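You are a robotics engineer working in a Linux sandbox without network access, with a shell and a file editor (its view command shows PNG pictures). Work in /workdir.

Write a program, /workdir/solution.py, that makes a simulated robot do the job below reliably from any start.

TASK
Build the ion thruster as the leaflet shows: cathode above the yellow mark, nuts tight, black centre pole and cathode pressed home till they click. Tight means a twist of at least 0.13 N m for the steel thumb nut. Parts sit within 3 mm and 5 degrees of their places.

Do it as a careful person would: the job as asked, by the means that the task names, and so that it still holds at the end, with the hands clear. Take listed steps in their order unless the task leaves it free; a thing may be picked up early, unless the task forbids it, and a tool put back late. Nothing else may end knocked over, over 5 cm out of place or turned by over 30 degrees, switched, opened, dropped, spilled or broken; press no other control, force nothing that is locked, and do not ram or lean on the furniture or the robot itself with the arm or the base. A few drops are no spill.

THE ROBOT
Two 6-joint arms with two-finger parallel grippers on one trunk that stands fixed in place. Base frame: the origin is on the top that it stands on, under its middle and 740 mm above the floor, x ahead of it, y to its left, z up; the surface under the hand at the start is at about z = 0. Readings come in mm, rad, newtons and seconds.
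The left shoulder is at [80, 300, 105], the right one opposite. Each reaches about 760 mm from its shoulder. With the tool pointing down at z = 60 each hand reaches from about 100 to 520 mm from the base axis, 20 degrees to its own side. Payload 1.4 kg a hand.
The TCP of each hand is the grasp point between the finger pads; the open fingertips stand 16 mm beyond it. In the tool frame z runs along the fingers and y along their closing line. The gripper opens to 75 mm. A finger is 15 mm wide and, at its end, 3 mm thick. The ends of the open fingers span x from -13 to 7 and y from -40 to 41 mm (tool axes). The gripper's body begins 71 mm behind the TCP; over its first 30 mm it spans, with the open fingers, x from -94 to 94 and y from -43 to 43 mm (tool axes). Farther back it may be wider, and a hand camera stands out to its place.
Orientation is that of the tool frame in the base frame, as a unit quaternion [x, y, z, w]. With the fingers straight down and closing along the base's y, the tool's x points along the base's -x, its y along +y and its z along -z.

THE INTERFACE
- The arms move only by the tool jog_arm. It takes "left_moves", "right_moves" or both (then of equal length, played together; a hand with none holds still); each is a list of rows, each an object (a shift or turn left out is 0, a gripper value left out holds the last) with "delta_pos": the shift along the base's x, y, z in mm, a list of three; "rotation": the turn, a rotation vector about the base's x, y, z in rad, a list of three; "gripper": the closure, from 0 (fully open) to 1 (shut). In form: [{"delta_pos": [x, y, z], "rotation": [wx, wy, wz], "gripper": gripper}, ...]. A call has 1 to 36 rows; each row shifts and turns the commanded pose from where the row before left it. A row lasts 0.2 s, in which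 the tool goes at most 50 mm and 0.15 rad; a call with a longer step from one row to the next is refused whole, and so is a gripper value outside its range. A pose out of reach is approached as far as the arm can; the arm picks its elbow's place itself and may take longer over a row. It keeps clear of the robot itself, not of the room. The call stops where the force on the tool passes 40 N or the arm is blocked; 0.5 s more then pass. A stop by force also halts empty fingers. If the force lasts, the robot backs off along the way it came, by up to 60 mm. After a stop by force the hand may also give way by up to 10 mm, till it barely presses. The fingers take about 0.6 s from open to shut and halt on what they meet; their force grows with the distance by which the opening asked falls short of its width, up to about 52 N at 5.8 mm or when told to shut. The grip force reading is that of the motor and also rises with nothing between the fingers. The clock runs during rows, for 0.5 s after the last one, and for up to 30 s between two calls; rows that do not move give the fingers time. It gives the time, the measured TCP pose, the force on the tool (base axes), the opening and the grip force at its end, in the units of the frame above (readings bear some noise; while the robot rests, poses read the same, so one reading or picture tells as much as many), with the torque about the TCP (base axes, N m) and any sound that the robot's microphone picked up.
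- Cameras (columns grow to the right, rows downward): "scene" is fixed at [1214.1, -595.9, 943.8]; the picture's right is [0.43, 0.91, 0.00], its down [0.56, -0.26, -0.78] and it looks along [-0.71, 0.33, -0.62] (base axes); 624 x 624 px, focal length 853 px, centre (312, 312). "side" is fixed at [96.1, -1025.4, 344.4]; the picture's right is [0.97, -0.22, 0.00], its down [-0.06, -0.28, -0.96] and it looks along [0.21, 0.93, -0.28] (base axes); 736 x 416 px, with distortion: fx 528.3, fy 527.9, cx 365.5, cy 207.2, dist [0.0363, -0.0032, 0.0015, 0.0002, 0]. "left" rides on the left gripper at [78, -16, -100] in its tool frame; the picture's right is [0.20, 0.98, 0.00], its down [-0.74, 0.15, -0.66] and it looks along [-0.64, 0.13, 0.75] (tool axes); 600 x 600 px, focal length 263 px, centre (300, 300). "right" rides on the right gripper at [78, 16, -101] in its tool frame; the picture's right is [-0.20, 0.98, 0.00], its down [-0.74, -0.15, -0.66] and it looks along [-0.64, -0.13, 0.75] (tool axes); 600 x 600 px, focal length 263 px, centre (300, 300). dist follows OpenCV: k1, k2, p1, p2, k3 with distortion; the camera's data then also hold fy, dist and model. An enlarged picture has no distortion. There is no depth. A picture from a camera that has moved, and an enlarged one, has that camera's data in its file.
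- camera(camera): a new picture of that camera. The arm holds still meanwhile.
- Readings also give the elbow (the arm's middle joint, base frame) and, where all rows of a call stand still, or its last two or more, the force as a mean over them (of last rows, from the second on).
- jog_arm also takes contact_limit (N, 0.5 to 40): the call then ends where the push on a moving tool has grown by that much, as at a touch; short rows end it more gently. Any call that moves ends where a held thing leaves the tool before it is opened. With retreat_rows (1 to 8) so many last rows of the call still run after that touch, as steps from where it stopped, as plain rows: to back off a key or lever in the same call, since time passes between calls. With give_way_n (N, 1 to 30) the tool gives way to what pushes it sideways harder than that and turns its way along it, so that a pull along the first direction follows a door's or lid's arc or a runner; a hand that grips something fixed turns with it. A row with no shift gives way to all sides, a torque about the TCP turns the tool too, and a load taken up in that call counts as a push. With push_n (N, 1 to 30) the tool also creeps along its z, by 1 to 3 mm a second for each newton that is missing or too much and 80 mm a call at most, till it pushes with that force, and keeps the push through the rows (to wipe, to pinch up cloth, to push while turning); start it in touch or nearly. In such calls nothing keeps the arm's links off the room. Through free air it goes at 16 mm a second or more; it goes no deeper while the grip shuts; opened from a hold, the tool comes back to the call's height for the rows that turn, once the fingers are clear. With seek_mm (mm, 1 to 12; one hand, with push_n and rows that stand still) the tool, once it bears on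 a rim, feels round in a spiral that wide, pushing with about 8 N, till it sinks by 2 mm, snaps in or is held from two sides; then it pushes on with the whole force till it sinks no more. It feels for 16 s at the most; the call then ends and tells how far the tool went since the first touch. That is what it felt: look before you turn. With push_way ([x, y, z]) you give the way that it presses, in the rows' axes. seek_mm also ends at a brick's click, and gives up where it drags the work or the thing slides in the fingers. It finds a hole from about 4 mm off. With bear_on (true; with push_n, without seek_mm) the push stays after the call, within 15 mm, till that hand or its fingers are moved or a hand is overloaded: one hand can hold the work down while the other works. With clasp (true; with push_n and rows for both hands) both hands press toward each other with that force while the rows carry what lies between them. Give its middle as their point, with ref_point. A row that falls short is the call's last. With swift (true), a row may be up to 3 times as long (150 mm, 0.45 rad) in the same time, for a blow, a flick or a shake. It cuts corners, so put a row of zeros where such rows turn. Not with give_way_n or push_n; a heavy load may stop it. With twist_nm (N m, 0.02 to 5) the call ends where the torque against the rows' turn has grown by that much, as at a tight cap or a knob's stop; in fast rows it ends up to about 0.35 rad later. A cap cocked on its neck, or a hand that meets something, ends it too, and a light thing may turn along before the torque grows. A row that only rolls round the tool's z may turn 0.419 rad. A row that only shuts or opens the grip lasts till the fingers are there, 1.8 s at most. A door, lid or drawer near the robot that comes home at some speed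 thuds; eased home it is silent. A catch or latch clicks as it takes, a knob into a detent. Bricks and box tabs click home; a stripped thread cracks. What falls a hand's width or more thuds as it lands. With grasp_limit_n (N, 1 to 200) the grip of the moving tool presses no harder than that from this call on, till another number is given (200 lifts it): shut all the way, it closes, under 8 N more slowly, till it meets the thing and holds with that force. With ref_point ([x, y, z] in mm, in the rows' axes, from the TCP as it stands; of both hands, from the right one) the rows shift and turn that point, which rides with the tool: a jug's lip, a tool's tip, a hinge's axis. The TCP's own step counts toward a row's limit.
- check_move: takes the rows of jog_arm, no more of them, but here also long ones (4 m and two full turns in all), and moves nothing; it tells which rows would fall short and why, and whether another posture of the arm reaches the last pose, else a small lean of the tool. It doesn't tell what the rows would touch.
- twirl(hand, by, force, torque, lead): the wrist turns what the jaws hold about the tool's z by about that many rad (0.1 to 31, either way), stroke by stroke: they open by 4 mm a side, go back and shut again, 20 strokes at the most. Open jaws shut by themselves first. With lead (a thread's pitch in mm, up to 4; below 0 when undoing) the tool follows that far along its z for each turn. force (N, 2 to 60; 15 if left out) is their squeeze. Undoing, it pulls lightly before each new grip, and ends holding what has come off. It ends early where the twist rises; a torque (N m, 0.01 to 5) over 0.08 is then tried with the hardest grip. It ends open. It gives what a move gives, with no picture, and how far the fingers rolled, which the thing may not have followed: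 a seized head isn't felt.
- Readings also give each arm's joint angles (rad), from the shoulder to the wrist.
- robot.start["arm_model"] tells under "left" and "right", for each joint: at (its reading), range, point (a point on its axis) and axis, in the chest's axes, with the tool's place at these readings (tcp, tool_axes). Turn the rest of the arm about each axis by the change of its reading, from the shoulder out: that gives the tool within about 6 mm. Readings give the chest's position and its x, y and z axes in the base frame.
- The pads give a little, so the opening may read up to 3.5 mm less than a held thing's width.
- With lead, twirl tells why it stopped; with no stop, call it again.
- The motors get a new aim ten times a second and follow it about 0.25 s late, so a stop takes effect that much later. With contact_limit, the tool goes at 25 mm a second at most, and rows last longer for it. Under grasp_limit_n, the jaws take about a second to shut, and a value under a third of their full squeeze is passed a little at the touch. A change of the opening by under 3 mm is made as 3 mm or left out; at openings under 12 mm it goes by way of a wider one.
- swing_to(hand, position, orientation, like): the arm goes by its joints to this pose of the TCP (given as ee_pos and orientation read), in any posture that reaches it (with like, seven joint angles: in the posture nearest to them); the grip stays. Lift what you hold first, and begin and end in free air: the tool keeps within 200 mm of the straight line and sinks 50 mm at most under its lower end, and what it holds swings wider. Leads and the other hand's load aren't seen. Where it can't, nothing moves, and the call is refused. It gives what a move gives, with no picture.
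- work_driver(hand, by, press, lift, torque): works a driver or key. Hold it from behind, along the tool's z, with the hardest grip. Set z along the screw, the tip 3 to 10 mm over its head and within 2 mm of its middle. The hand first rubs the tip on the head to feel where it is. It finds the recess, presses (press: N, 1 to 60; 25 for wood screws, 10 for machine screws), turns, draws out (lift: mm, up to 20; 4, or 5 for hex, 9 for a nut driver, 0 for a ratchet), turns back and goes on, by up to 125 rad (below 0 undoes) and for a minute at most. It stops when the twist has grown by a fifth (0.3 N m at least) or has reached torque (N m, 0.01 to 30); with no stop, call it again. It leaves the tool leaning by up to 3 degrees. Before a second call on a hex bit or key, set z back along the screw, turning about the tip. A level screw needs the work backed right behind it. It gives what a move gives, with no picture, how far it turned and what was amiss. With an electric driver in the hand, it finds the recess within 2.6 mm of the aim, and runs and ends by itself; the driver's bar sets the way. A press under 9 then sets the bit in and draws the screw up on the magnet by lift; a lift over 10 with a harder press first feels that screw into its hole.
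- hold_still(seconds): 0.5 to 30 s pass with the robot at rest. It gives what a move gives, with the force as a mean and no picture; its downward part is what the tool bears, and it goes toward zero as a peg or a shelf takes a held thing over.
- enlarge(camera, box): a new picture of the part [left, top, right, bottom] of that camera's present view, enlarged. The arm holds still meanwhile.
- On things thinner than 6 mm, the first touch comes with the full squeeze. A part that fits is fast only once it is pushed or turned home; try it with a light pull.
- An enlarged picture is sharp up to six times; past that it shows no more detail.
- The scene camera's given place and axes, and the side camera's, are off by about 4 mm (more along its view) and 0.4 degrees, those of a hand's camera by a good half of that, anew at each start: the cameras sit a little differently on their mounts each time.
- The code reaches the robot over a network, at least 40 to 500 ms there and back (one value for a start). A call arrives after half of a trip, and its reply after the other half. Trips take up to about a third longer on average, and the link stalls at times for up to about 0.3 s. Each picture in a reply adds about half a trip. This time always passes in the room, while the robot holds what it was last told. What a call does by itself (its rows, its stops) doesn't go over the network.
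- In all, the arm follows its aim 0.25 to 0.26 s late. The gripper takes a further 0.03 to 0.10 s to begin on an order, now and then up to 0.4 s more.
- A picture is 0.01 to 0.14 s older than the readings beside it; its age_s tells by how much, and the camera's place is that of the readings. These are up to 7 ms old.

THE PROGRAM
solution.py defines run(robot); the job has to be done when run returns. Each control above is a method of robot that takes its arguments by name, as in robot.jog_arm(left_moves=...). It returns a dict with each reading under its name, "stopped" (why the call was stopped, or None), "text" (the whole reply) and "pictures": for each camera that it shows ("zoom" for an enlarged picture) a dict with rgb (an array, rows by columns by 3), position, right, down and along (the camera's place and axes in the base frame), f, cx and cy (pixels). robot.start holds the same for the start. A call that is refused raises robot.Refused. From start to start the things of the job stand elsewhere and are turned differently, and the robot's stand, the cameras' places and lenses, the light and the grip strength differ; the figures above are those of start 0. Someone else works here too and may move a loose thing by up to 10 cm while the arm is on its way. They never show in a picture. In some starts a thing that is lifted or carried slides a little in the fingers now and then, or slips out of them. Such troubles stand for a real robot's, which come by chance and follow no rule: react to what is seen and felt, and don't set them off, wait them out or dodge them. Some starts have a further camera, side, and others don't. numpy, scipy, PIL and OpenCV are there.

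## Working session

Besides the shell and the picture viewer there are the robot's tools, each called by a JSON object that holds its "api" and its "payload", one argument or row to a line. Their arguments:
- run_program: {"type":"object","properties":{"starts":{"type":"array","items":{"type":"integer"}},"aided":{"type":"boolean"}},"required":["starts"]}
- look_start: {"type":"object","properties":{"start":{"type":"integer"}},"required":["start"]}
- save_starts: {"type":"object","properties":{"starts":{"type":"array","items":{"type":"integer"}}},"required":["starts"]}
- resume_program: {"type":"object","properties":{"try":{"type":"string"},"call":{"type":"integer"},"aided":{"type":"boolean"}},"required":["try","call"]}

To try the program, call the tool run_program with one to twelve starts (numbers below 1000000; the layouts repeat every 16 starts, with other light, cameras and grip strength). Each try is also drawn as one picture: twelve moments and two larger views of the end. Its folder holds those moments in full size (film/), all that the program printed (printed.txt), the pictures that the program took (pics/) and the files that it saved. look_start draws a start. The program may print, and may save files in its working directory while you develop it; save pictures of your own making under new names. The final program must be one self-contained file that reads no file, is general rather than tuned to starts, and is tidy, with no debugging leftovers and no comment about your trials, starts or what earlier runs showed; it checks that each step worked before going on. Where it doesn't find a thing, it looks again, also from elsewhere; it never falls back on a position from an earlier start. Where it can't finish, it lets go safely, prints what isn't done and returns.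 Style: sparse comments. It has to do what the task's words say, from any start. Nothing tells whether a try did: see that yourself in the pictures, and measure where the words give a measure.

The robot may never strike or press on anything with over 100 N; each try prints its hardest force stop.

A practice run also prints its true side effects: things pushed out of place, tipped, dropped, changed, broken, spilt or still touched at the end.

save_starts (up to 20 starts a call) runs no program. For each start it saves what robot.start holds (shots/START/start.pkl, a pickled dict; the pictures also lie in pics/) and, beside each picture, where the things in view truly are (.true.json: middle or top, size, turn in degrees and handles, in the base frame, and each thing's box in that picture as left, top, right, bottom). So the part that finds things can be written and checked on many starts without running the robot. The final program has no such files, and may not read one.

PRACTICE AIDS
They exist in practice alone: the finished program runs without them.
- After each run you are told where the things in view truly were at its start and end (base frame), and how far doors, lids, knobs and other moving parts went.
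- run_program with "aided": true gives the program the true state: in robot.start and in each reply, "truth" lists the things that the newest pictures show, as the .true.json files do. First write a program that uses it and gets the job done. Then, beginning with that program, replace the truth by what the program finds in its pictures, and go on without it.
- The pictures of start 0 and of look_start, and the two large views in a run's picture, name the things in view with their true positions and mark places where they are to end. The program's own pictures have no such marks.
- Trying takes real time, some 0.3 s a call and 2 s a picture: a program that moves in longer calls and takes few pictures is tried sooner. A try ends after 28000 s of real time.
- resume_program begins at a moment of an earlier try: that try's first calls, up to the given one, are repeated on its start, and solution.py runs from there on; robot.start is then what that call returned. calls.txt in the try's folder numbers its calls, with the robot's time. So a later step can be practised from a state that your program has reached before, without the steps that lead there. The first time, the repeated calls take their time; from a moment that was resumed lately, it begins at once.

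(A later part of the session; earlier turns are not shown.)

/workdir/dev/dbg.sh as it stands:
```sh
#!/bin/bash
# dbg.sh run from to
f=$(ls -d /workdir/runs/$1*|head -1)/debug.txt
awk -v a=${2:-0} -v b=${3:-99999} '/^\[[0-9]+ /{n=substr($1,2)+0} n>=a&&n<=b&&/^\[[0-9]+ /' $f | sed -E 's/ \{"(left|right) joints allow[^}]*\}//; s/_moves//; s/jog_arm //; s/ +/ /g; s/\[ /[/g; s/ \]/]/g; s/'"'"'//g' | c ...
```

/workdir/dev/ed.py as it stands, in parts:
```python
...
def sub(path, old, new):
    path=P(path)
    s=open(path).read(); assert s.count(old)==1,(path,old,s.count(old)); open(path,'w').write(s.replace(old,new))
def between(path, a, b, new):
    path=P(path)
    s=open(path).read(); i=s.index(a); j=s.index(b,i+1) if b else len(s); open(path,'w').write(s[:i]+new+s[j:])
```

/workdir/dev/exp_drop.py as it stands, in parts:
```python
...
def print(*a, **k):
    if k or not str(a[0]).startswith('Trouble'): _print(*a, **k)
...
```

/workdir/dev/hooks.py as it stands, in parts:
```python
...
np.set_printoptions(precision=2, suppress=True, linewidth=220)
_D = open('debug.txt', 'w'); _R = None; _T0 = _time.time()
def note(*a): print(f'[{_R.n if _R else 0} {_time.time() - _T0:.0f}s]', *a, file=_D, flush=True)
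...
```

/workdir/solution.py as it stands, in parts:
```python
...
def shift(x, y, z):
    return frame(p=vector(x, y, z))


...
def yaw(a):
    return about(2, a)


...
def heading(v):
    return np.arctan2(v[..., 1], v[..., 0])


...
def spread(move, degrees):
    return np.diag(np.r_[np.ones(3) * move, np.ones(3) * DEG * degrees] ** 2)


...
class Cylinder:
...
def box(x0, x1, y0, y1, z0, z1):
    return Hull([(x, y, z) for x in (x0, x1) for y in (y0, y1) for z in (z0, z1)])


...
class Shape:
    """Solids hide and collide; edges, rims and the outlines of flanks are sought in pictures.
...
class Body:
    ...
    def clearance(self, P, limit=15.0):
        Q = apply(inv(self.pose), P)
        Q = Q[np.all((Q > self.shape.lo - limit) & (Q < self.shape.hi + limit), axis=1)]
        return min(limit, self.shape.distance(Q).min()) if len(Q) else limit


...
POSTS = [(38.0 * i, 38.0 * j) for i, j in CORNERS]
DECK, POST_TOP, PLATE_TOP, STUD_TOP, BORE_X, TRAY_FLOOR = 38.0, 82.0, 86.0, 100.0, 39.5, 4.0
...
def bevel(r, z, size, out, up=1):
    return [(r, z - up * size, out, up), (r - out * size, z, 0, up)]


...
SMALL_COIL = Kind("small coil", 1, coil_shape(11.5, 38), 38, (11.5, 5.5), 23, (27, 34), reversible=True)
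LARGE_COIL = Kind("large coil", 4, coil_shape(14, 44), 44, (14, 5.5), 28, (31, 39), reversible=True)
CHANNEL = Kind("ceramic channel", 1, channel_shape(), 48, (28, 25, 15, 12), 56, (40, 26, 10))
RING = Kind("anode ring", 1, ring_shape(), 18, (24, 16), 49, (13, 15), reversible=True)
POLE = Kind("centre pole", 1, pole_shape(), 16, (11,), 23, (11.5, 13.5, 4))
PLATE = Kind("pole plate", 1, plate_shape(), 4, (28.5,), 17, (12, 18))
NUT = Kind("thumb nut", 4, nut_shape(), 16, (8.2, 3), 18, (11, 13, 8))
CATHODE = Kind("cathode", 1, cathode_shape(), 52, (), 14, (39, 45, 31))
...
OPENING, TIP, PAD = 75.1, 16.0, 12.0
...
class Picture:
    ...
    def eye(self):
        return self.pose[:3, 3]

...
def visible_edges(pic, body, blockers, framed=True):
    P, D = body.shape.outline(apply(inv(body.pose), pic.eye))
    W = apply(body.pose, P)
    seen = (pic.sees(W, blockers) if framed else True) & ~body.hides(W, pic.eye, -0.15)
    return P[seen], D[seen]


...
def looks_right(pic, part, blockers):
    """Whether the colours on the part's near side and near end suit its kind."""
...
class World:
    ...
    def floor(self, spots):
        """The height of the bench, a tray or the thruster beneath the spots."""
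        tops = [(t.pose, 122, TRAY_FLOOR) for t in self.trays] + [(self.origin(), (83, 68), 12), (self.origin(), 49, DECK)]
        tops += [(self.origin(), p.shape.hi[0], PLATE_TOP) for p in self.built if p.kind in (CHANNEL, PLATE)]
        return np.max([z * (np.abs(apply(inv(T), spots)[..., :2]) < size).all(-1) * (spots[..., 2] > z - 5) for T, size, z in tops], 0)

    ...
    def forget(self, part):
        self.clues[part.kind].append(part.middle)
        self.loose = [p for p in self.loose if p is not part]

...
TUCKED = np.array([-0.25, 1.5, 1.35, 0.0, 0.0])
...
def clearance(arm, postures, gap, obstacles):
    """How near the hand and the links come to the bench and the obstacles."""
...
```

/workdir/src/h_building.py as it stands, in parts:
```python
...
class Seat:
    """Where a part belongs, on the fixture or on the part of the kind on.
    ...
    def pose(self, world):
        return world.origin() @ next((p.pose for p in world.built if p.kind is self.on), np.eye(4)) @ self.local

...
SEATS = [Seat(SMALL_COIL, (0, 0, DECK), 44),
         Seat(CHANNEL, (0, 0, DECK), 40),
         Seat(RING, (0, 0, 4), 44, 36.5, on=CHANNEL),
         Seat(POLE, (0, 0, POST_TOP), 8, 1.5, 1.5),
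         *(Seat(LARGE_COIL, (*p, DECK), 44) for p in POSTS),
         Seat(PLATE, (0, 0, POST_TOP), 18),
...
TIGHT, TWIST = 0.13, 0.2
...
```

View /workdir/pics/a.png

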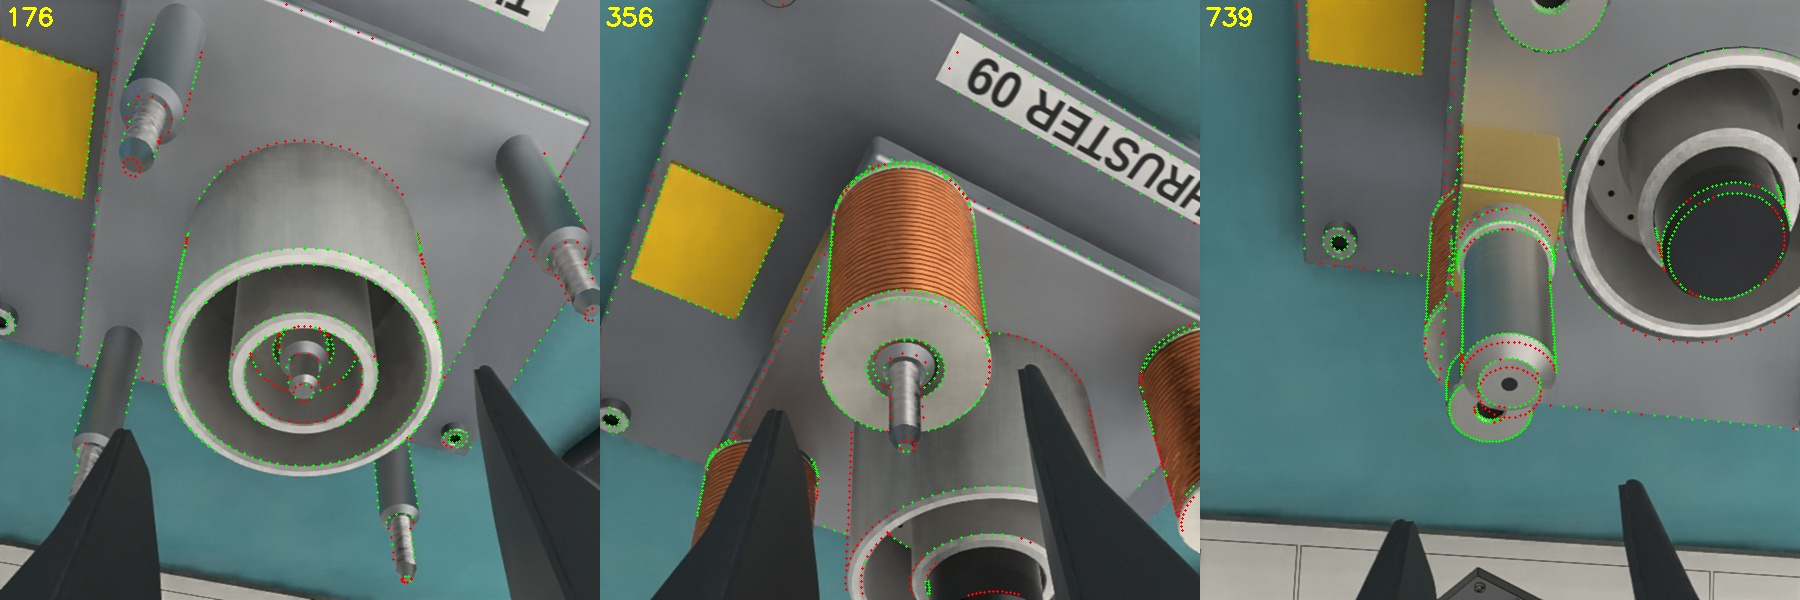

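```bash
cd /workdir; cat build.sh; cat src/a_geometry.py; sed -n '1,84p' src/b_shapes.py; awk 'length>135{print FILENAME": "FNR": "length}' src/*.py; dev/dbg.sh 035_start43 166 193 170 | grep -v sight_thr | head -50
```

```text
#!/bin/bash
# ./build.sh        final program;  ./build.sh dev [extra.py] [state.bin]   with the hooks (and an experiment)
cd /workdir
cat src/*.py > solution.py
if [ "$1" = dev ]; then cat dev/hooks.py >> solution.py; [ -n "$3" ] && echo "STATE = '$(base64 -w0 $3)'" >> solution.py; [ -n "$2" ] && cat "$2" >> solution.py; fi
python -c "import ast;ast.parse(open('/workdir/solution.py').read())" && wc -lc solution.py
python dev/names.py
"""Builds the ion thruster. Lengths are in mm, angles in rad, poses are 4x4 matrices."""
from contextlib import suppress
from copy import copy
from functools import cache, cached_property
from itertools import cycle, islice, pairwise, product

import cv2
import numpy as np
from numpy.linalg import inv, norm
from scipy.spatial import ConvexHull
from scipy.spatial.transform import Rotation

DEG = np.pi / 180
UP = np.array([0.0, 0.0, 1.0])
DOWN = np.diag([-1.0, 1.0, -1.0, 1.0])
CORNERS = ((1, 1), (-1, 1), (-1, -1), (1, -1))


class Trouble(Exception):
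    """A step did not work."""


class Lost(Trouble):
    def __init__(self, part, how):
        super().__init__(f"the {part.kind.name} {how}")
        self.part = part


# ---------------------------------------------------------------- geometry

def frame(R=np.eye(3), p=(0, 0, 0)):
    T = np.zeros(np.broadcast_shapes(np.shape(R)[:-2], np.shape(p)[:-1]) + (4, 4))
    T[..., :3, :3], T[..., :3, 3], T[..., 3, 3] = R, p, 1
    return T


def vector(*parts):
    return np.stack(np.broadcast_arrays(*parts), -1).astype(float)


def shift(x, y, z):
    return frame(p=vector(x, y, z))


def about(axis, a):
    T, i, j = frame(p=vector(0, 0, 0 * a)), (axis + 1) % 3, (axis + 2) % 3
    T[..., i, i] = T[..., j, j] = np.cos(a)
    T[..., j, i], T[..., i, j] = np.sin(a), -np.sin(a)
    return T


def roll(a):
    return about(0, a)


def pitch(a):
    return about(1, a)


def yaw(a):
    return about(2, a)


def nudge(e):
    return frame(Rotation.from_rotvec(e[..., 3:]).as_matrix(), e[..., :3])


def offset(T):
    return np.concatenate([T[..., :3, 3], Rotation.from_matrix(T[..., :3, :3]).as_rotvec()], -1)


def apply(T, P):
    return np.asarray(P) @ T[:3, :3].T + T[:3, 3]


def unit(v):
    return v / (norm(v, axis=-1, keepdims=True) + 1e-12)


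def heading(v):
    return np.arctan2(v[..., 1], v[..., 0])


def angle(a, b):
    return np.arctan2(norm(np.cross(a, b), axis=-1), (a * b).sum(-1))


def spread(move, degrees):
    return np.diag(np.r_[np.ones(3) * move, np.ones(3) * DEG * degrees] ** 2)


def carried(cov, T):
    """A covariance of small moves, in the axes of the frame T."""
    back = T[:3, :3].T
    A = np.block([[back, back @ np.cross(T[:3, 3], np.eye(3))], [np.zeros((3, 3)), back]])
    return A @ cov @ A.T


class Cylinder:
    def __init__(self, r, z0, z1, x=0.0, y=0.0):
        self.r, self.z0, self.z1, self.xy = r, z0, z1, np.array([x, y])

    def distance(self, P):
        out = norm(P[:, :2] - self.xy, axis=1) - self.r
        off = np.maximum(self.z0 - P[:, 2], P[:, 2] - self.z1)
        return np.where((out > 0) & (off > 0), np.hypot(out, off), np.maximum(out, off))

    def crosses(self, P, D, grow):
        o = P[:, :2] - self.xy
        a, b = (D[:, :2] ** 2).sum(1) + 1e-9, (o * D[:, :2]).sum(1)
        w = np.sqrt(np.maximum(b * b - a * ((o * o).sum(1) - (self.r + grow) ** 2), 0))
        t = (np.array([[self.z0 - grow], [self.z1 + grow]]) - P[:, 2]) / (D[:, 2] + 1e-9)
        return np.maximum((-b - w) / a, t.min(0)).clip(0) < np.minimum((w - b) / a, t.max(0)).clip(None, 1)

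    def points(self, step):
        rings = np.linspace(self.z0, self.z1, 2 + int((self.z1 - self.z0) / step))
        return np.vstack([circle(self.r, z, *self.xy, step=step)[0] for z in rings])


class Tube(Cylinder):
    """One sees into it from its ends."""

    def __init__(self, r, bore, z0, z1):
        super().__init__(r, z0, z1)
        self.bore = bore

    def crosses(self, P, D, grow):
        mouth = P + D * (np.where(D[:, 2:] > 0, self.z1, self.z0) - P[:, 2:]) / (D[:, 2:] + 1e-9)
        within = (norm(P[:, :2], axis=1) < self.bore) & (P[:, 2] > self.z0) & (P[:, 2] < self.z1)
        return super().crosses(P, D, grow) & ~(within & (norm(mouth[:, :2], axis=1) < self.bore - grow))


class Hull:
    def __init__(self, corners):
        self.corners = np.array(corners, float)
        self.hull = ConvexHull(self.corners)
        planes = np.unique(self.hull.equations.round(6), axis=0)
        self.n, self.d = planes[:, :3], planes[:, 3]

    def distance(self, P):
        return (P @ self.n.T + self.d).max(1)

    def crosses(self, P, D, grow):
        rate = D @ self.n.T + 1e-9
        t = (grow - P @ self.n.T - self.d) / rate
        return np.where(rate < 0, t, 0).max(1).clip(0) < np.where(rate > 0, t, 1).min(1).clip(None, 1)

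    def points(self, step):
        found = [self.corners]
        for a, b, c in self.corners[self.hull.simplices]:
            n = 1 + int(1.5 * max(norm(b - a), norm(c - a), norm(c - b)) / step)
            u, v = np.nonzero(np.add.outer(np.arange(n + 1), np.arange(n + 1)) <= n)
            found.append(a + np.outer(u / n, b - a) + np.outer(v / n, c - a))
        P = np.vstack(found)
        return P[np.unique(np.floor(P / step), axis=0, return_index=True)[1]]


def box(x0, x1, y0, y1, z0, z1):
    return Hull([(x, y, z) for x in (x0, x1) for y in (y0, y1) for z in (z0, z1)])


def circle(r, z, x=0.0, y=0.0, step=2.0):
    n = max(10, int(2 * np.pi * r / step))
    a = (np.arange(n) + 0.5) * 2 * np.pi / n
    c, s = np.cos(a), np.sin(a)
    return np.c_[x + r * c, y + r * s, z + 0 * a], np.c_[-s, c, 0 * a]


def line(a, b, step=2.0):
    a, b = np.array(a, float), np.array(b, float)
    n = max(2, int(norm(b - a) / step))
    return a + np.outer((np.arange(n) + 1) / (n + 1), b - a), np.tile(unit(b - a), (n, 1))


def rectangle(x0, x1, y0, y1, z, step=2.0):
    c = [(x0, y0, z), (x1, y0, z), (x1, y1, z), (x0, y1, z)]
    return joined([line(c[i - 1], c[i], step) for i in range(4)])


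def joined(edges):
    return np.vstack([e[0] for e in edges]), np.vstack([e[1] for e in edges])


class Shape:
    """Solids hide and collide; edges, rims and the outlines of flanks are sought in pictures.

    A rim (r, z, out, up) is a circle; if it has a normal, it shows only where a face with that normal does.
    """

    def __init__(self, solids, edges=(), rims=(), flanks=(), step=2.0, grid=4.0):
        self.solids, self.edges, self.rims, self.flanks, self.step = solids, list(edges), rims, flanks, step
        self.bound(np.vstack([s.points(grid) for s in solids]))

    @cached_property
    def corners(self):
        return self.points[ConvexHull(self.points).vertices]

    def bound(self, points):
        self.points, self.lo, self.hi = points, points.min(0), points.max(0)
        self.middle, self.radius = (self.lo + self.hi) / 2, norm(self.hi - self.lo) / 2

    def outline(self, eye):
        edges = list(self.edges)
        for r, z, out, up in self.rims:
            P, D = circle(r, z, step=self.step)
            shows = (unit(eye - P) * unit(np.c_[P[:, :2] * out / r, np.full(len(P), up)])).sum(1) >= 0.12 * any((out, up))
            edges.append((P[shows], D[shows]))
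        for c in self.flanks:
            view = eye[:2] - c.xy
            half = np.arccos(min(1.0, c.r / (norm(view) + 1e-9)))
            for a in heading(view) + np.array([half, -half]) if half else ():
                xy = c.xy + c.r * np.array([np.cos(a), np.sin(a)])
                edges.append(line([*xy, c.z0], [*xy, c.z1], self.step))
        return joined(edges)

    def hides(self, P, eye, grow):
        return np.any([s.crosses(P, eye - P, grow) for s in self.solids], axis=0)

    def distance(self, P):
        return np.min([s.distance(P) for s in self.solids], axis=0)


class Group(Shape):
    def __init__(self, bodies):
        self.bodies = bodies
        self.bound(np.vstack([b.points for b in bodies]))

    def outline(self, eye):
        return joined([b.outline(eye) for b in self.bodies])

    def hides(self, P, eye, grow):
        return np.any([b.hides(P, eye, grow) for b in self.bodies], axis=0)

    def distance(self, P):
        return np.min([b.shape.distance(apply(inv(b.pose), P)) for b in self.bodies], axis=0)


class Body:
    def __init__(self, shape, pose):
        self.shape, self.pose = shape, pose

    @property
    def middle(self):
        return apply(self.pose, self.shape.middle)

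    @property
    def points(self):
        return apply(self.pose, self.shape.points)

    def outline(self, eye):
        P, D = self.shape.outline(apply(inv(self.pose), eye))
        return apply(self.pose, P), D @ self.pose[:3, :3].T

    def hides(self, P, eye, grow):
        way, middle = unit(P - eye), self.middle - eye
        hidden = middle @ middle - (way @ middle).clip(0) ** 2 < (self.shape.radius + 2) ** 2
        if hidden.any():
            back = inv(self.pose)
            hidden[hidden] = self.shape.hides(apply(back, P[hidden]), apply(back, eye), grow)
        return hidden

    def clearance(self, P, limit=15.0):
        Q = apply(inv(self.pose), P)
        Q = Q[np.all((Q > self.shape.lo - limit) & (Q < self.shape.hi + limit), axis=1)]
        return min(limit, self.shape.distance(Q).min()) if len(Q) else limit


# ---------------------------------------------------------------- the things and the hand

POSTS = [(38.0 * i, 38.0 * j) for i, j in CORNERS]
DECK, POST_TOP, PLATE_TOP, STUD_TOP, BORE_X, TRAY_FLOOR = 38.0, 82.0, 86.0, 100.0, 39.5, 4.0


def fixture_shape():
    """The yellow mark lies toward +x."""
    posts = POSTS + [(0, 0)]
    pins = [Cylinder(2.5, 84, 96, *p) for p in POSTS] + [Cylinder(3, 83, 89)]
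    base = Hull([(x * i, y * j, z) for x, y, z in ((84.5, 69.5, 0), (84.5, 69.5, 9.7), (83, 68, 12)) for i, j in CORNERS])
    solids = [base, box(-49.3, 49.3, -49.3, 49.3, 30, 37.4), Cylinder(3, 82, 89), *(Cylinder(2.5, 82, 98, *p) for p in POSTS),
              *(Cylinder(5, 32, 80.5, *p) for p in posts)]
    edges = [rectangle(-84.5, 84.5, -69.5, 69.5, 9.7, 4), rectangle(-49.3, 49.3, -49.3, 49.3, 37.4, 3),
             rectangle(56.1, 82, -16, 16, 12, 2), rectangle(-39, 39, -67, -57, 12, 4), circle(2, 90.1),
             *(circle(r, 14.2, 75 * i, 60 * j) for r in (4.3, 2.1) for i, j in CORNERS),
             *(circle(1.2, STUD_TOP, *p) for p in POSTS), *(circle(3.5, POST_TOP, *p) for p in posts)]
    return Shape(solids, edges, flanks=pins + [Cylinder(5, 40, 79, *p) for p in posts], step=3)


def bevel(r, z, size, out, up=1):
    return [(r, z - up * size, out, up), (r - out * size, z, 0, up)]


def both_ends(rims, height):
    return rims + [(r, height - z, out, -up) for r, z, out, up in rims]


def coil_shape(r, h):
    rims = both_ends([(r - 0.3, h, 0, 0), (r, h - 1.75, 1, 0), *bevel(5.3, h, 1.03, -1)], h)
    return Shape([Tube(r - 0.25, 6.4, 0, h)], rims=rims, flanks=[Cylinder(r - 0.25, 3, h - 3)], step=1.2)


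def channel_shape():
    rims = [bevel(r, 48, 0.8, out)[0] for r, out in ((28, 1), (24.9, -1), (15, 1), (11.9, -1))]
    rims += [(28, 0.5, 1, 0), (27.4, 0, 0, -1), (12.4, 0, 0, -1)]
    return Shape([Tube(28, 24.8, 0, 47), Tube(14.8, 11.8, 0, 47)], rims=rims, flanks=[Cylinder(28, 2, 46)], step=2)


def ring_shape():
    rims = both_ends([*bevel(24.5, 18, 1, 1), *bevel(15.6, 18, 1, -1)], 18)
    return Shape([Tube(24.5, 16.6, 1, 17), Tube(23.5, 16.6, 0, 18)], rims=rims, flanks=[Cylinder(24.5, 2, 16)], step=2)


def pole_shape():
    rims = [(11.5, 14.8, 1, 0.3), (10.3, 16, 0, 0), (11.5, 0.5, 1, -0.3), (11, 0, 0, -1), *bevel(3.2, 0, 1, -1, -1)]
    solids = [Tube(11.5, 4.4, 0.6, 14.8), Tube(11, 4.4, 0, 8), Cylinder(10.3, 8, 16)]
    return Shape(solids, rims=rims, flanks=[Cylinder(11.5, 2, 14)], step=0.8)


def nut_shape():
    rims = [(8.25, 16, 0, 0), (8.7, 6.55, 0, 0), (5.45, 5.7, 1, -1), (5.45, 0.1, 0, 0), *bevel(2.75, 16, 0.45, -1), *bevel(2.75, 0, 0.9, -1, -1)]
    solids = [Cylinder(8.55, 6.6, 15.2), Tube(8.2, 3.3, 5.8, 16), Tube(5.4, 3.8, 0.1, 7)]
    return Shape(solids, rims=rims, flanks=[Cylinder(8.9, 7, 14), Cylinder(5.45, 0.5, 5.6)], step=0.7)


def plate_shape():
    """The brass block lies toward +x."""
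    sides = [line((*a, z), (*b, z), 3) for z in (0, 4) for s in (48, -48) for a, b in (((s, -44), (s, 44)), ((-44, s), (44, s)))]
    block = [rectangle(31, 47.9, -9.9, 9.9, 23.9, 1), circle(5.3, 24, BORE_X, step=1),
             *(line((x, y, 6), (x, y, 22)) for x in (31, 47.9) for y in (-9.9, 9.9))]
    holes = [circle(28.5, 4, step=3), *(circle(2.9, 4, *p, step=1) for p in POSTS)]
    return Shape([box(-48, 48, -48, 48, 0, 4), box(31, 47.9, -9.9, 9.9, 0, 23.9)], sides + block + holes)


def cathode_shape():
    """The thin end is at z = 0."""
    rims = [(3.6, 0, 0, -1), (5.05, 1.4, 1, 0), (8, 16, 1, 0), (8, 22, 1, 0), (7.05, 49.5, 1, 0), (4.55, 52, 0, 1)]
    flanks = [Cylinder(5.05, 2, 15), Cylinder(8, 16.3, 21.7), Cylinder(7.05, 23, 49)]
    return Shape([Cylinder(5, 1.4, 16), Cylinder(8, 16, 22), Cylinder(7, 22, 49.4), Cylinder(3.5, 0, 52)],
                 rims=rims, flanks=flanks, step=0.8)


def holder_shape():
    rims = [(18, 0.7, 1, 0), (18, 5.1, 0, 1), (10, 5.5, 1, 0), (10, 23.1, 0, 1), (5.5, 23.1, 0, 1)]
    return Shape([Cylinder(17.9, 0, 4.7), Cylinder(10, 0, 22.5)], rims=rims, flanks=[Cylinder(10, 6, 22)], step=1.5)


def tray_shape():
    walls = [box(-125, 125, s * 118, s * 125, 0, 12) for s in (1, -1)] + [box(s * 118, s * 125, -125, 125, 0, 12) for s in (1, -1)]
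    return Shape([box(-125, 125, -125, 125, 0, TRAY_FLOOR), *walls], grid=20)


class Kind:
src/b_shapes.py: 52: 145
src/e_finding.py: 49: 136
src/e_finding.py: 128: 138
src/f_world.py: 9: 150
src/f_world.py: 109: 139
src/f_world.py: 116: 139
src/g_planning.py: 178: 146
src/g_planning.py: 191: 136
src/h_building.py: 151: 136
[166 359s] {right: 16} [198. -486.1 138.8] F [1.1 -0.9 0.2] M [-0.03 0. -0.04] gap 57.5 0.1 
[167 360s] fit recheck match cathode 0.69/207 [0.65 -6.38 -1.19 0.78 5.34 -0.04] at [379.9 -476.7 13.8] f=263
[168 360s] fit inspect match cathode 0.96/218 [2.66 -1.41 -1.38 -0.85 -0.49 0.] at [375.1 -475.6 11.7] f=1579
[168 362s] scan 2.9s + [] - []
[168 363s] grasp right centre pole@[191. -488. 12.] [0. 0. 23.5 0. 180. 0.] opt(cost=0.00 above=[-0.92 0.08 2.02 1.09 0.01 -0.06] gap=37.00)
[169 364s] {right: 1} [198. -486.2 138.8] F [0. 0.2 -0.1] M [0.02 0.03 -0.02] gap 36.4 0.1 
[170 365s] {right: 5} [195.7 -480.8 58.5] F [0.6 -0.5 1.] M [0.06 0.03 -0.01] gap 36.4 0.1 
[171 366s] fit inspect match centre pole 0.93/162 [-0.63 -0.39 -0.66 -0.57 -0. -0.] at [190. -488.2 3.3] f=1579
[172 368s] {right: 3, contact_limit: 12} [193.5 -481.4 35.4] F [-0.1 -0.2 1.3] M [0.06 -0.04 0.01] gap 36.4 0.1 
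[173 368s] fit inspect match centre pole 0.00/173 [0. 0. 0. -0. 0. 0.] at [190.2 -488. 3.6] f=1579
[173 368s] fit inspect match centre pole 0.00/173 [-0. 0. 0. 0. -0. 0.] at [190.2 -488.1 3.6] f=1579
[173 368s] grasp TROUBLE the centre pole is not between the fingers
[173 368s] fetch TROUBLE the centre pole is not between the fingers
[173 368s] mount TROUBLE the centre pole is not between the fingers
[173 368s] install TROUBLE the centre pole is not between the fingers
[173 368s] recover
[174 371s] {right: 20} [193. -481.3 133.2] F [0.1 0.5 -0.7] M [-0.02 -0.01 0.] gap 36.4 0.1 
[174 371s] install seat centre pole[0. 0. 82.]
[174 371s] mount seat centre pole[0. 0. 82.]
[174 371s] fetch seat centre pole[0. 0. 82.]
[174 371s] locate centre pole
[174 371s] search centre pole 3
[174 371s] locate -> [centre pole@[190. -488. 12.]]
[174 371s] plan centre pole@[190. -488. 12.] site[334. -236. 84.]
[174 371s] plan -> opt(cost=0.08 arm=right above=[-1. 0.06 2.04 1.09 0.01 0.38] part=centre pole@[190. -488. 12.] goal=site[334. -236. 84.])
[175 372s] {right: 7} [194.7 -483.4 140.9] F [0. -1.2 0.9] M [0.04 -0.01 0.02] gap 36.4 0.0 
[176 373s] fit recheck match centre pole 0.00/168 [0. 0. 0. -0. -0. -0.] at [190.2 -488.1 3.6] f=263
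[177 374s] fit inspect match centre pole 0.00/170 [0. 0. 0. 0. -0. -0.] at [190.2 -488. 3.6] f=1579
[177 374s] fit inspect match centre pole 0.00/168 [-0. 0. 0. 0. -0. 0.] at [190.2 -488.1 3.6] f=1579
[177 374s] fit recheck match cathode 0.41/234 [-0.44 -2.54 1.56 -8.12 0.83 -0.1] at [376.9 -477.6 13.2] f=263
[178 375s] fit inspect match cathode 0.94/235 [0.44 0.29 1.12 0.07 -0.35 -0.] at [374.4 -476.6 11.8] f=1462
[179 378s] fit inspect match centre pole 0.86/101 [-2.27 1.83 4.01 2.55 1.54 0.01] at [256.9 -425.9 9.7] f=1462
[179 378s] fit inspect match centre pole 0.43/161 [-0.25 0.43 1.34 -1.73 3.33 0.] at [257. -426.9 24.3] f=1462
[179 378s] fit inspect match centre pole 0.43/161 [-0.24 0.44 1.36 -1.74 3.34 0.] at [257. -426.9 24.3] f=1462
[179 378s] scan 4.8s + [centre pole@[257. -426. 18.] 0.86] - [centre pole@[190. -488. 12.]]
[179 378s] locate centre pole
[179 378s] search centre pole 3
[179 378s] locate -> [centre pole@[257. -426. 18.]]
[179 378s] plan centre pole@[257. -426. 18.] site[334. -236. 84.]
[179 378s] plan -> opt(cost=0.08 arm=right above=[-0.56 0.15 1.93 1.16 -0.02 -0.05] part=centre pole@[257. -426. 18.] goal=site[334. -236. 84.])
[180 380s] {right: 13} [262. -424.6 136.1] F [-1.6 0.1 -0.6] M [-0.02 0.02 0.] gap 36.4 0.0 
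[181 381s] fit recheck match cathode 0.61/209 [-1.5 -7.58 -1.14 -2.14 2.9 0.06] at [380.9 -476.8 16.1] f=263
[182 382s] fit inspect match cathode 0.91/226 [-0.83 -0.23 -1.95 0.16 -0.05 -0.] at [375.5 -474.9 11.4] f=1579
[182 385s] scan 3.7s + [] - []
[182 385s] grasp right centre pole@[259. -426. 14.] [0. 0. 23.5 0. 180. 0.] opt(cost=0.00 above=[-0.54 0.11 1.99 1.1 0. -0.03] gap=37.00)
[183 386s] {right: 1} [262.1 -424.5 136.] F [-0.3 -0.3 -0.9] M [-0.01 -0.03 0.01] gap 36.4 0.2 
[184 387s] {right: 4} [259.8 -420.3 59.1] F [0. -0.2 0.7] M [0.03 0.03 0.01] gap 36.4 0.1 
[185 388s] fit inspect match centre pole 0.89/166 [1.1 -0.82 -1.06 0.52 -0.1 0.] at [259.6 -427.2 2.9] f=1579
[186 389s] {right: 3, contact_limit: 12} [263.3 -423.8 32.8] F [-0.1 0. 0.3] M [0.01 0.02 0.02] gap 36.4 0.2 
[187 389s] {right: 1, contact_limit: 12} [260.6 -423.6 33.4] F [0.4 -0.2 -0.1] M [0.03 -0.03 -0.01] gap 36.4 0.1 
```

```bash
cd /workdir; dev/e <<'EOF'
between('h_building','SEATS = [Seat(SMALL_COIL','class Fitting:','''TIGHT, TWIST = 0.13, 0.2


def leaflet():
    """The seats, in the order in which the leaflet fills them."""
    return [Seat(SMALL_COIL, (0, 0, DECK), 44),
            Seat(CHANNEL, (0, 0, DECK), 40),
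            Seat(RING, (0, 0, 4), 44, 36.5, on=CHANNEL),
            Seat(POLE, (0, 0, POST_TOP), 8, 1.5, 1.5),
            *(Seat(LARGE_COIL, (*p, DECK), 44) for p in POSTS),
            Seat(PLATE, (0, 0, POST_TOP), 18),
            *(Seat(NUT, (*p, PLATE_TOP), 14, 5, 4.5) for p in POSTS),
            Seat(CATHODE, (BORE_X, 0, 8), 16, 2, 1.5, on=PLATE)]


''')
sub('h_building','list(SEATS)','leaflet()')
sub('h_building','self.world, self.refused = World(), robot.Refused','self.world = World()')
sub('h_building','''        """Tells whether the step worked within a few attempts."""
        for attempt in range(12):
''','''        """Tells whether the step worked within a dozen attempts and an hour."""
        deadline = self.clock + 3600
        for attempt in range(12):
''')
sub('h_building','''            except (Trouble, self.refused) as trouble:
                print(f"Trouble: {trouble}")
                if isinstance(trouble, Lost):
                    self.world.forget(trouble.part)
''','''            except Exception as trouble:  # whatever went wrong, the hands are freed next
                print(f"Trouble: {trouble}")
                if isinstance(trouble, Lost):
                    self.world.forget(trouble.part)
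            if self.clock > deadline:
                break
''')
sub('h_building','''    def travel(self, arm, q):
''','''    @property
    def clock(self):
        return max(arm.reply["time_s"] for arm in self.arms)

    def travel(self, arm, q):
''')
sub('b_shapes','''(5.45, 0.1, 0, 0), *bevel(2.75, 16''','''(5.45, 0.1, 0, 0),
            *bevel(2.75, 16''')
sub('f_world','''MOUNTS = [Body(Shape([Cylinder(52, 0, 110), Cylinder(35, 0, 900)], grid=40), np.eye(4)),
          *(Body(Shape([Cylinder(48, 0, 160), Cylinder(72, 0, 110), box(-65, 65, -120, 120, 0, 45)], grid=40), shift(60, y, 0)) for y in (300, -300))]
''','''MAST = Shape([Cylinder(52, 0, 110), Cylinder(35, 0, 900)], grid=40)
ARM_FOOT = Shape([Cylinder(48, 0, 160), Cylinder(72, 0, 110), box(-65, 65, -120, 120, 0, 45)], grid=40)
MOUNTS = [Body(MAST, np.eye(4)), *(Body(ARM_FOOT, shift(60, y, 0)) for y in (300, -300))]
''')
sub('f_world','''            return shift(*part.pose[:2, 3], self.floor(part.middle)) @ yaw(heading(part.pose[:, 0])), spread([30, 30, 0.5], [0.4, 0.4, 30])
''','''            erect = shift(*part.pose[:2, 3], self.floor(part.middle)) @ yaw(heading(part.pose[:, 0]))
            return erect, spread([30, 30, 0.5], [0.4, 0.4, 30])
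''')
sub('f_world','''        if found.score < 0.3 or found.count < 0.45 * len(visible_edges(pic, there, (), False)[0]) or not looks_right(pic, there, blockers):
''','''        if (found.score < 0.3 or found.count < 0.45 * len(visible_edges(pic, there, (), False)[0])
                or not looks_right(pic, there, blockers)):
''')
sub('g_planning','''    tucks = [np.r_[q[0], TUCKED] for q in (arm.q, goal)]
''','''    tucks, tall = [np.r_[q[0], TUCKED] for q in (arm.q, goal)], world.easels + MOUNTS
''')
sub('g_planning','''level[1:], OPENING, world.easels + MOUNTS) > min(8, clearance(arm, level[[0, -1]], OPENING, world.easels + MOUNTS) - 1)''','''level[1:], OPENING, tall) > min(8, clearance(arm, level[[0, -1]], OPENING, tall) - 1)''')
EOF
cat dev/ed.py | head -20; sed -n '/--- assembly/,/def tool/p' src/h_building.py; tail -32 src/h_building.py
sed -i 's/^_D = open/SEATS = leaflet()\n_D = open/' dev/hooks.py; ./build.sh; grep -n "#" solution.py | grep -v -- "-----" | cut -c1-200; grep -nE "open\(['\"f]|pickle|imwrite|import os" solution.py
```

```text
import glob
def P(path): return glob.glob('/workdir/src/'+path+'*')[0] if '/' not in path else path
def sub(path, old, new):
    path=P(path)
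    s=open(path).read(); assert s.count(old)==1,(path,old,s.count(old)); open(path,'w').write(s.replace(old,new))
def between(path, a, b, new):
    path=P(path)
    s=open(path).read(); i=s.index(a); j=s.index(b,i+1) if b else len(s); open(path,'w').write(s[:i]+new+s[j:])
# ---------------------------------------------------------------- assembly

TIGHT, TWIST = 0.13, 0.2


def leaflet():
    """The seats, in the order in which the leaflet fills them."""
    return [Seat(SMALL_COIL, (0, 0, DECK), 44),
            Seat(CHANNEL, (0, 0, DECK), 40),
            Seat(RING, (0, 0, 4), 44, 36.5, on=CHANNEL),
            Seat(POLE, (0, 0, POST_TOP), 8, 1.5, 1.5),
            *(Seat(LARGE_COIL, (*p, DECK), 44) for p in POSTS),
            Seat(PLATE, (0, 0, POST_TOP), 18),
            *(Seat(NUT, (*p, PLATE_TOP), 14, 5, 4.5) for p in POSTS),
            Seat(CATHODE, (BORE_X, 0, 8), 16, 2, 1.5, on=PLATE)]


class Fitting:
    """Puts the part that an arm holds into its seat."""

    def __init__(self, world, arm, seat, stance):
        self.world, self.arm, self.seat, self.part = world, arm, seat, arm.held
        self.spin, self.sighted = frame((inv(seat.pose(world)) @ stance.pose)[:3, :3]), False

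    def tool(self, height):
    def withdraw(self):
        self.recover()
        for arm in self.arms:
            self.park(arm)

    def persist(self, step, *args):
        """Tells whether the step worked within a dozen attempts and an hour."""
        deadline = self.clock + 3600
        for attempt in range(12):
            try:
                if attempt:
                    self.recover()
                step(*args)
                return True
            except Exception as trouble:  # whatever went wrong, the hands are freed next
                print(f"Trouble: {trouble}")
                if isinstance(trouble, Lost):
                    self.world.forget(trouble.part)
            if self.clock > deadline:
                break
        return False


def run(robot):
    builder, seats = Builder(robot), leaflet()
    if builder.persist(builder.survey):
        while seats and builder.persist(builder.install, seats[0]):
            del seats[0]
    left = [f"fit the {seat.kind.name}" for seat in seats]
    if not builder.persist(builder.withdraw):
        left.append("clear the hands")
    print("Not done: " + ", ".join(left) if left else "The thruster is built.")
 2003 94619 solution.py
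unused local add {'votes'}
unused local __init__ {'limit'}
378:FINGER_PROFILE = ((TIP, -5, 3), (-11, -30, 7.5), (-36, -66, 18.5), (-56, -96, 36))  # z, back x, thickness
425:        self.plain = 1 - cv2.erode(wound, np.ones((5, 5)))  # the turns of a winding are no edges
584:    return Fit(pose, info, np.average(hits, weights=1 / crowd[cell]), len(P))  # edges that coincide count once
609:    for jolt in JOLTS[:6 * (tries - 1)]:  # edges that lie close together mislead
619:WRIST = np.array([-44.0, 0.0, -166.3])  # in the tool frame
625:# What the readings don't know of an arm: joint offsets, sag, the places of base and tool, play, and a shift with the wrist folded.
723:        grey = self.lens.soft[self.lens.free == 0] + 1  # the gripper shows the camera's colour cast
945:    if not part.upright or kind in (RING, CATHODE):  # bright metal mirrors what is beside it
1010:            erect = (axes[i, :, 2] @ attitudes[:, :3, 2].T) ** 2  # most things stand or lie
1064:SURE, FAIR, LIKELY = 0.75, 0.7, 0.6  # shares of a part's edges that the picture bears out
1076:        self.built, self.loose = [], []  # built parts are in the fixture's frame
1078:        self.clues = {kind: [] for kind in KINDS}  # where parts went missing
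1079:        self.fumbles = []  # poses of the tool at which a grip failed
1276:LEANS = np.arange(-174, 181, 6) * DEG  # about the closing line; above 0 the camera's side goes down
1471:PARKED = (-55, 220)  # degrees toward the other arm, and radius
1730:            reared = lifted(arm, plan.above, world.safe_height())[1] < -0.7  # there the arm is known least well
1986:            except Exception as trouble:  # whatever went wrong, the hands are freed next
```

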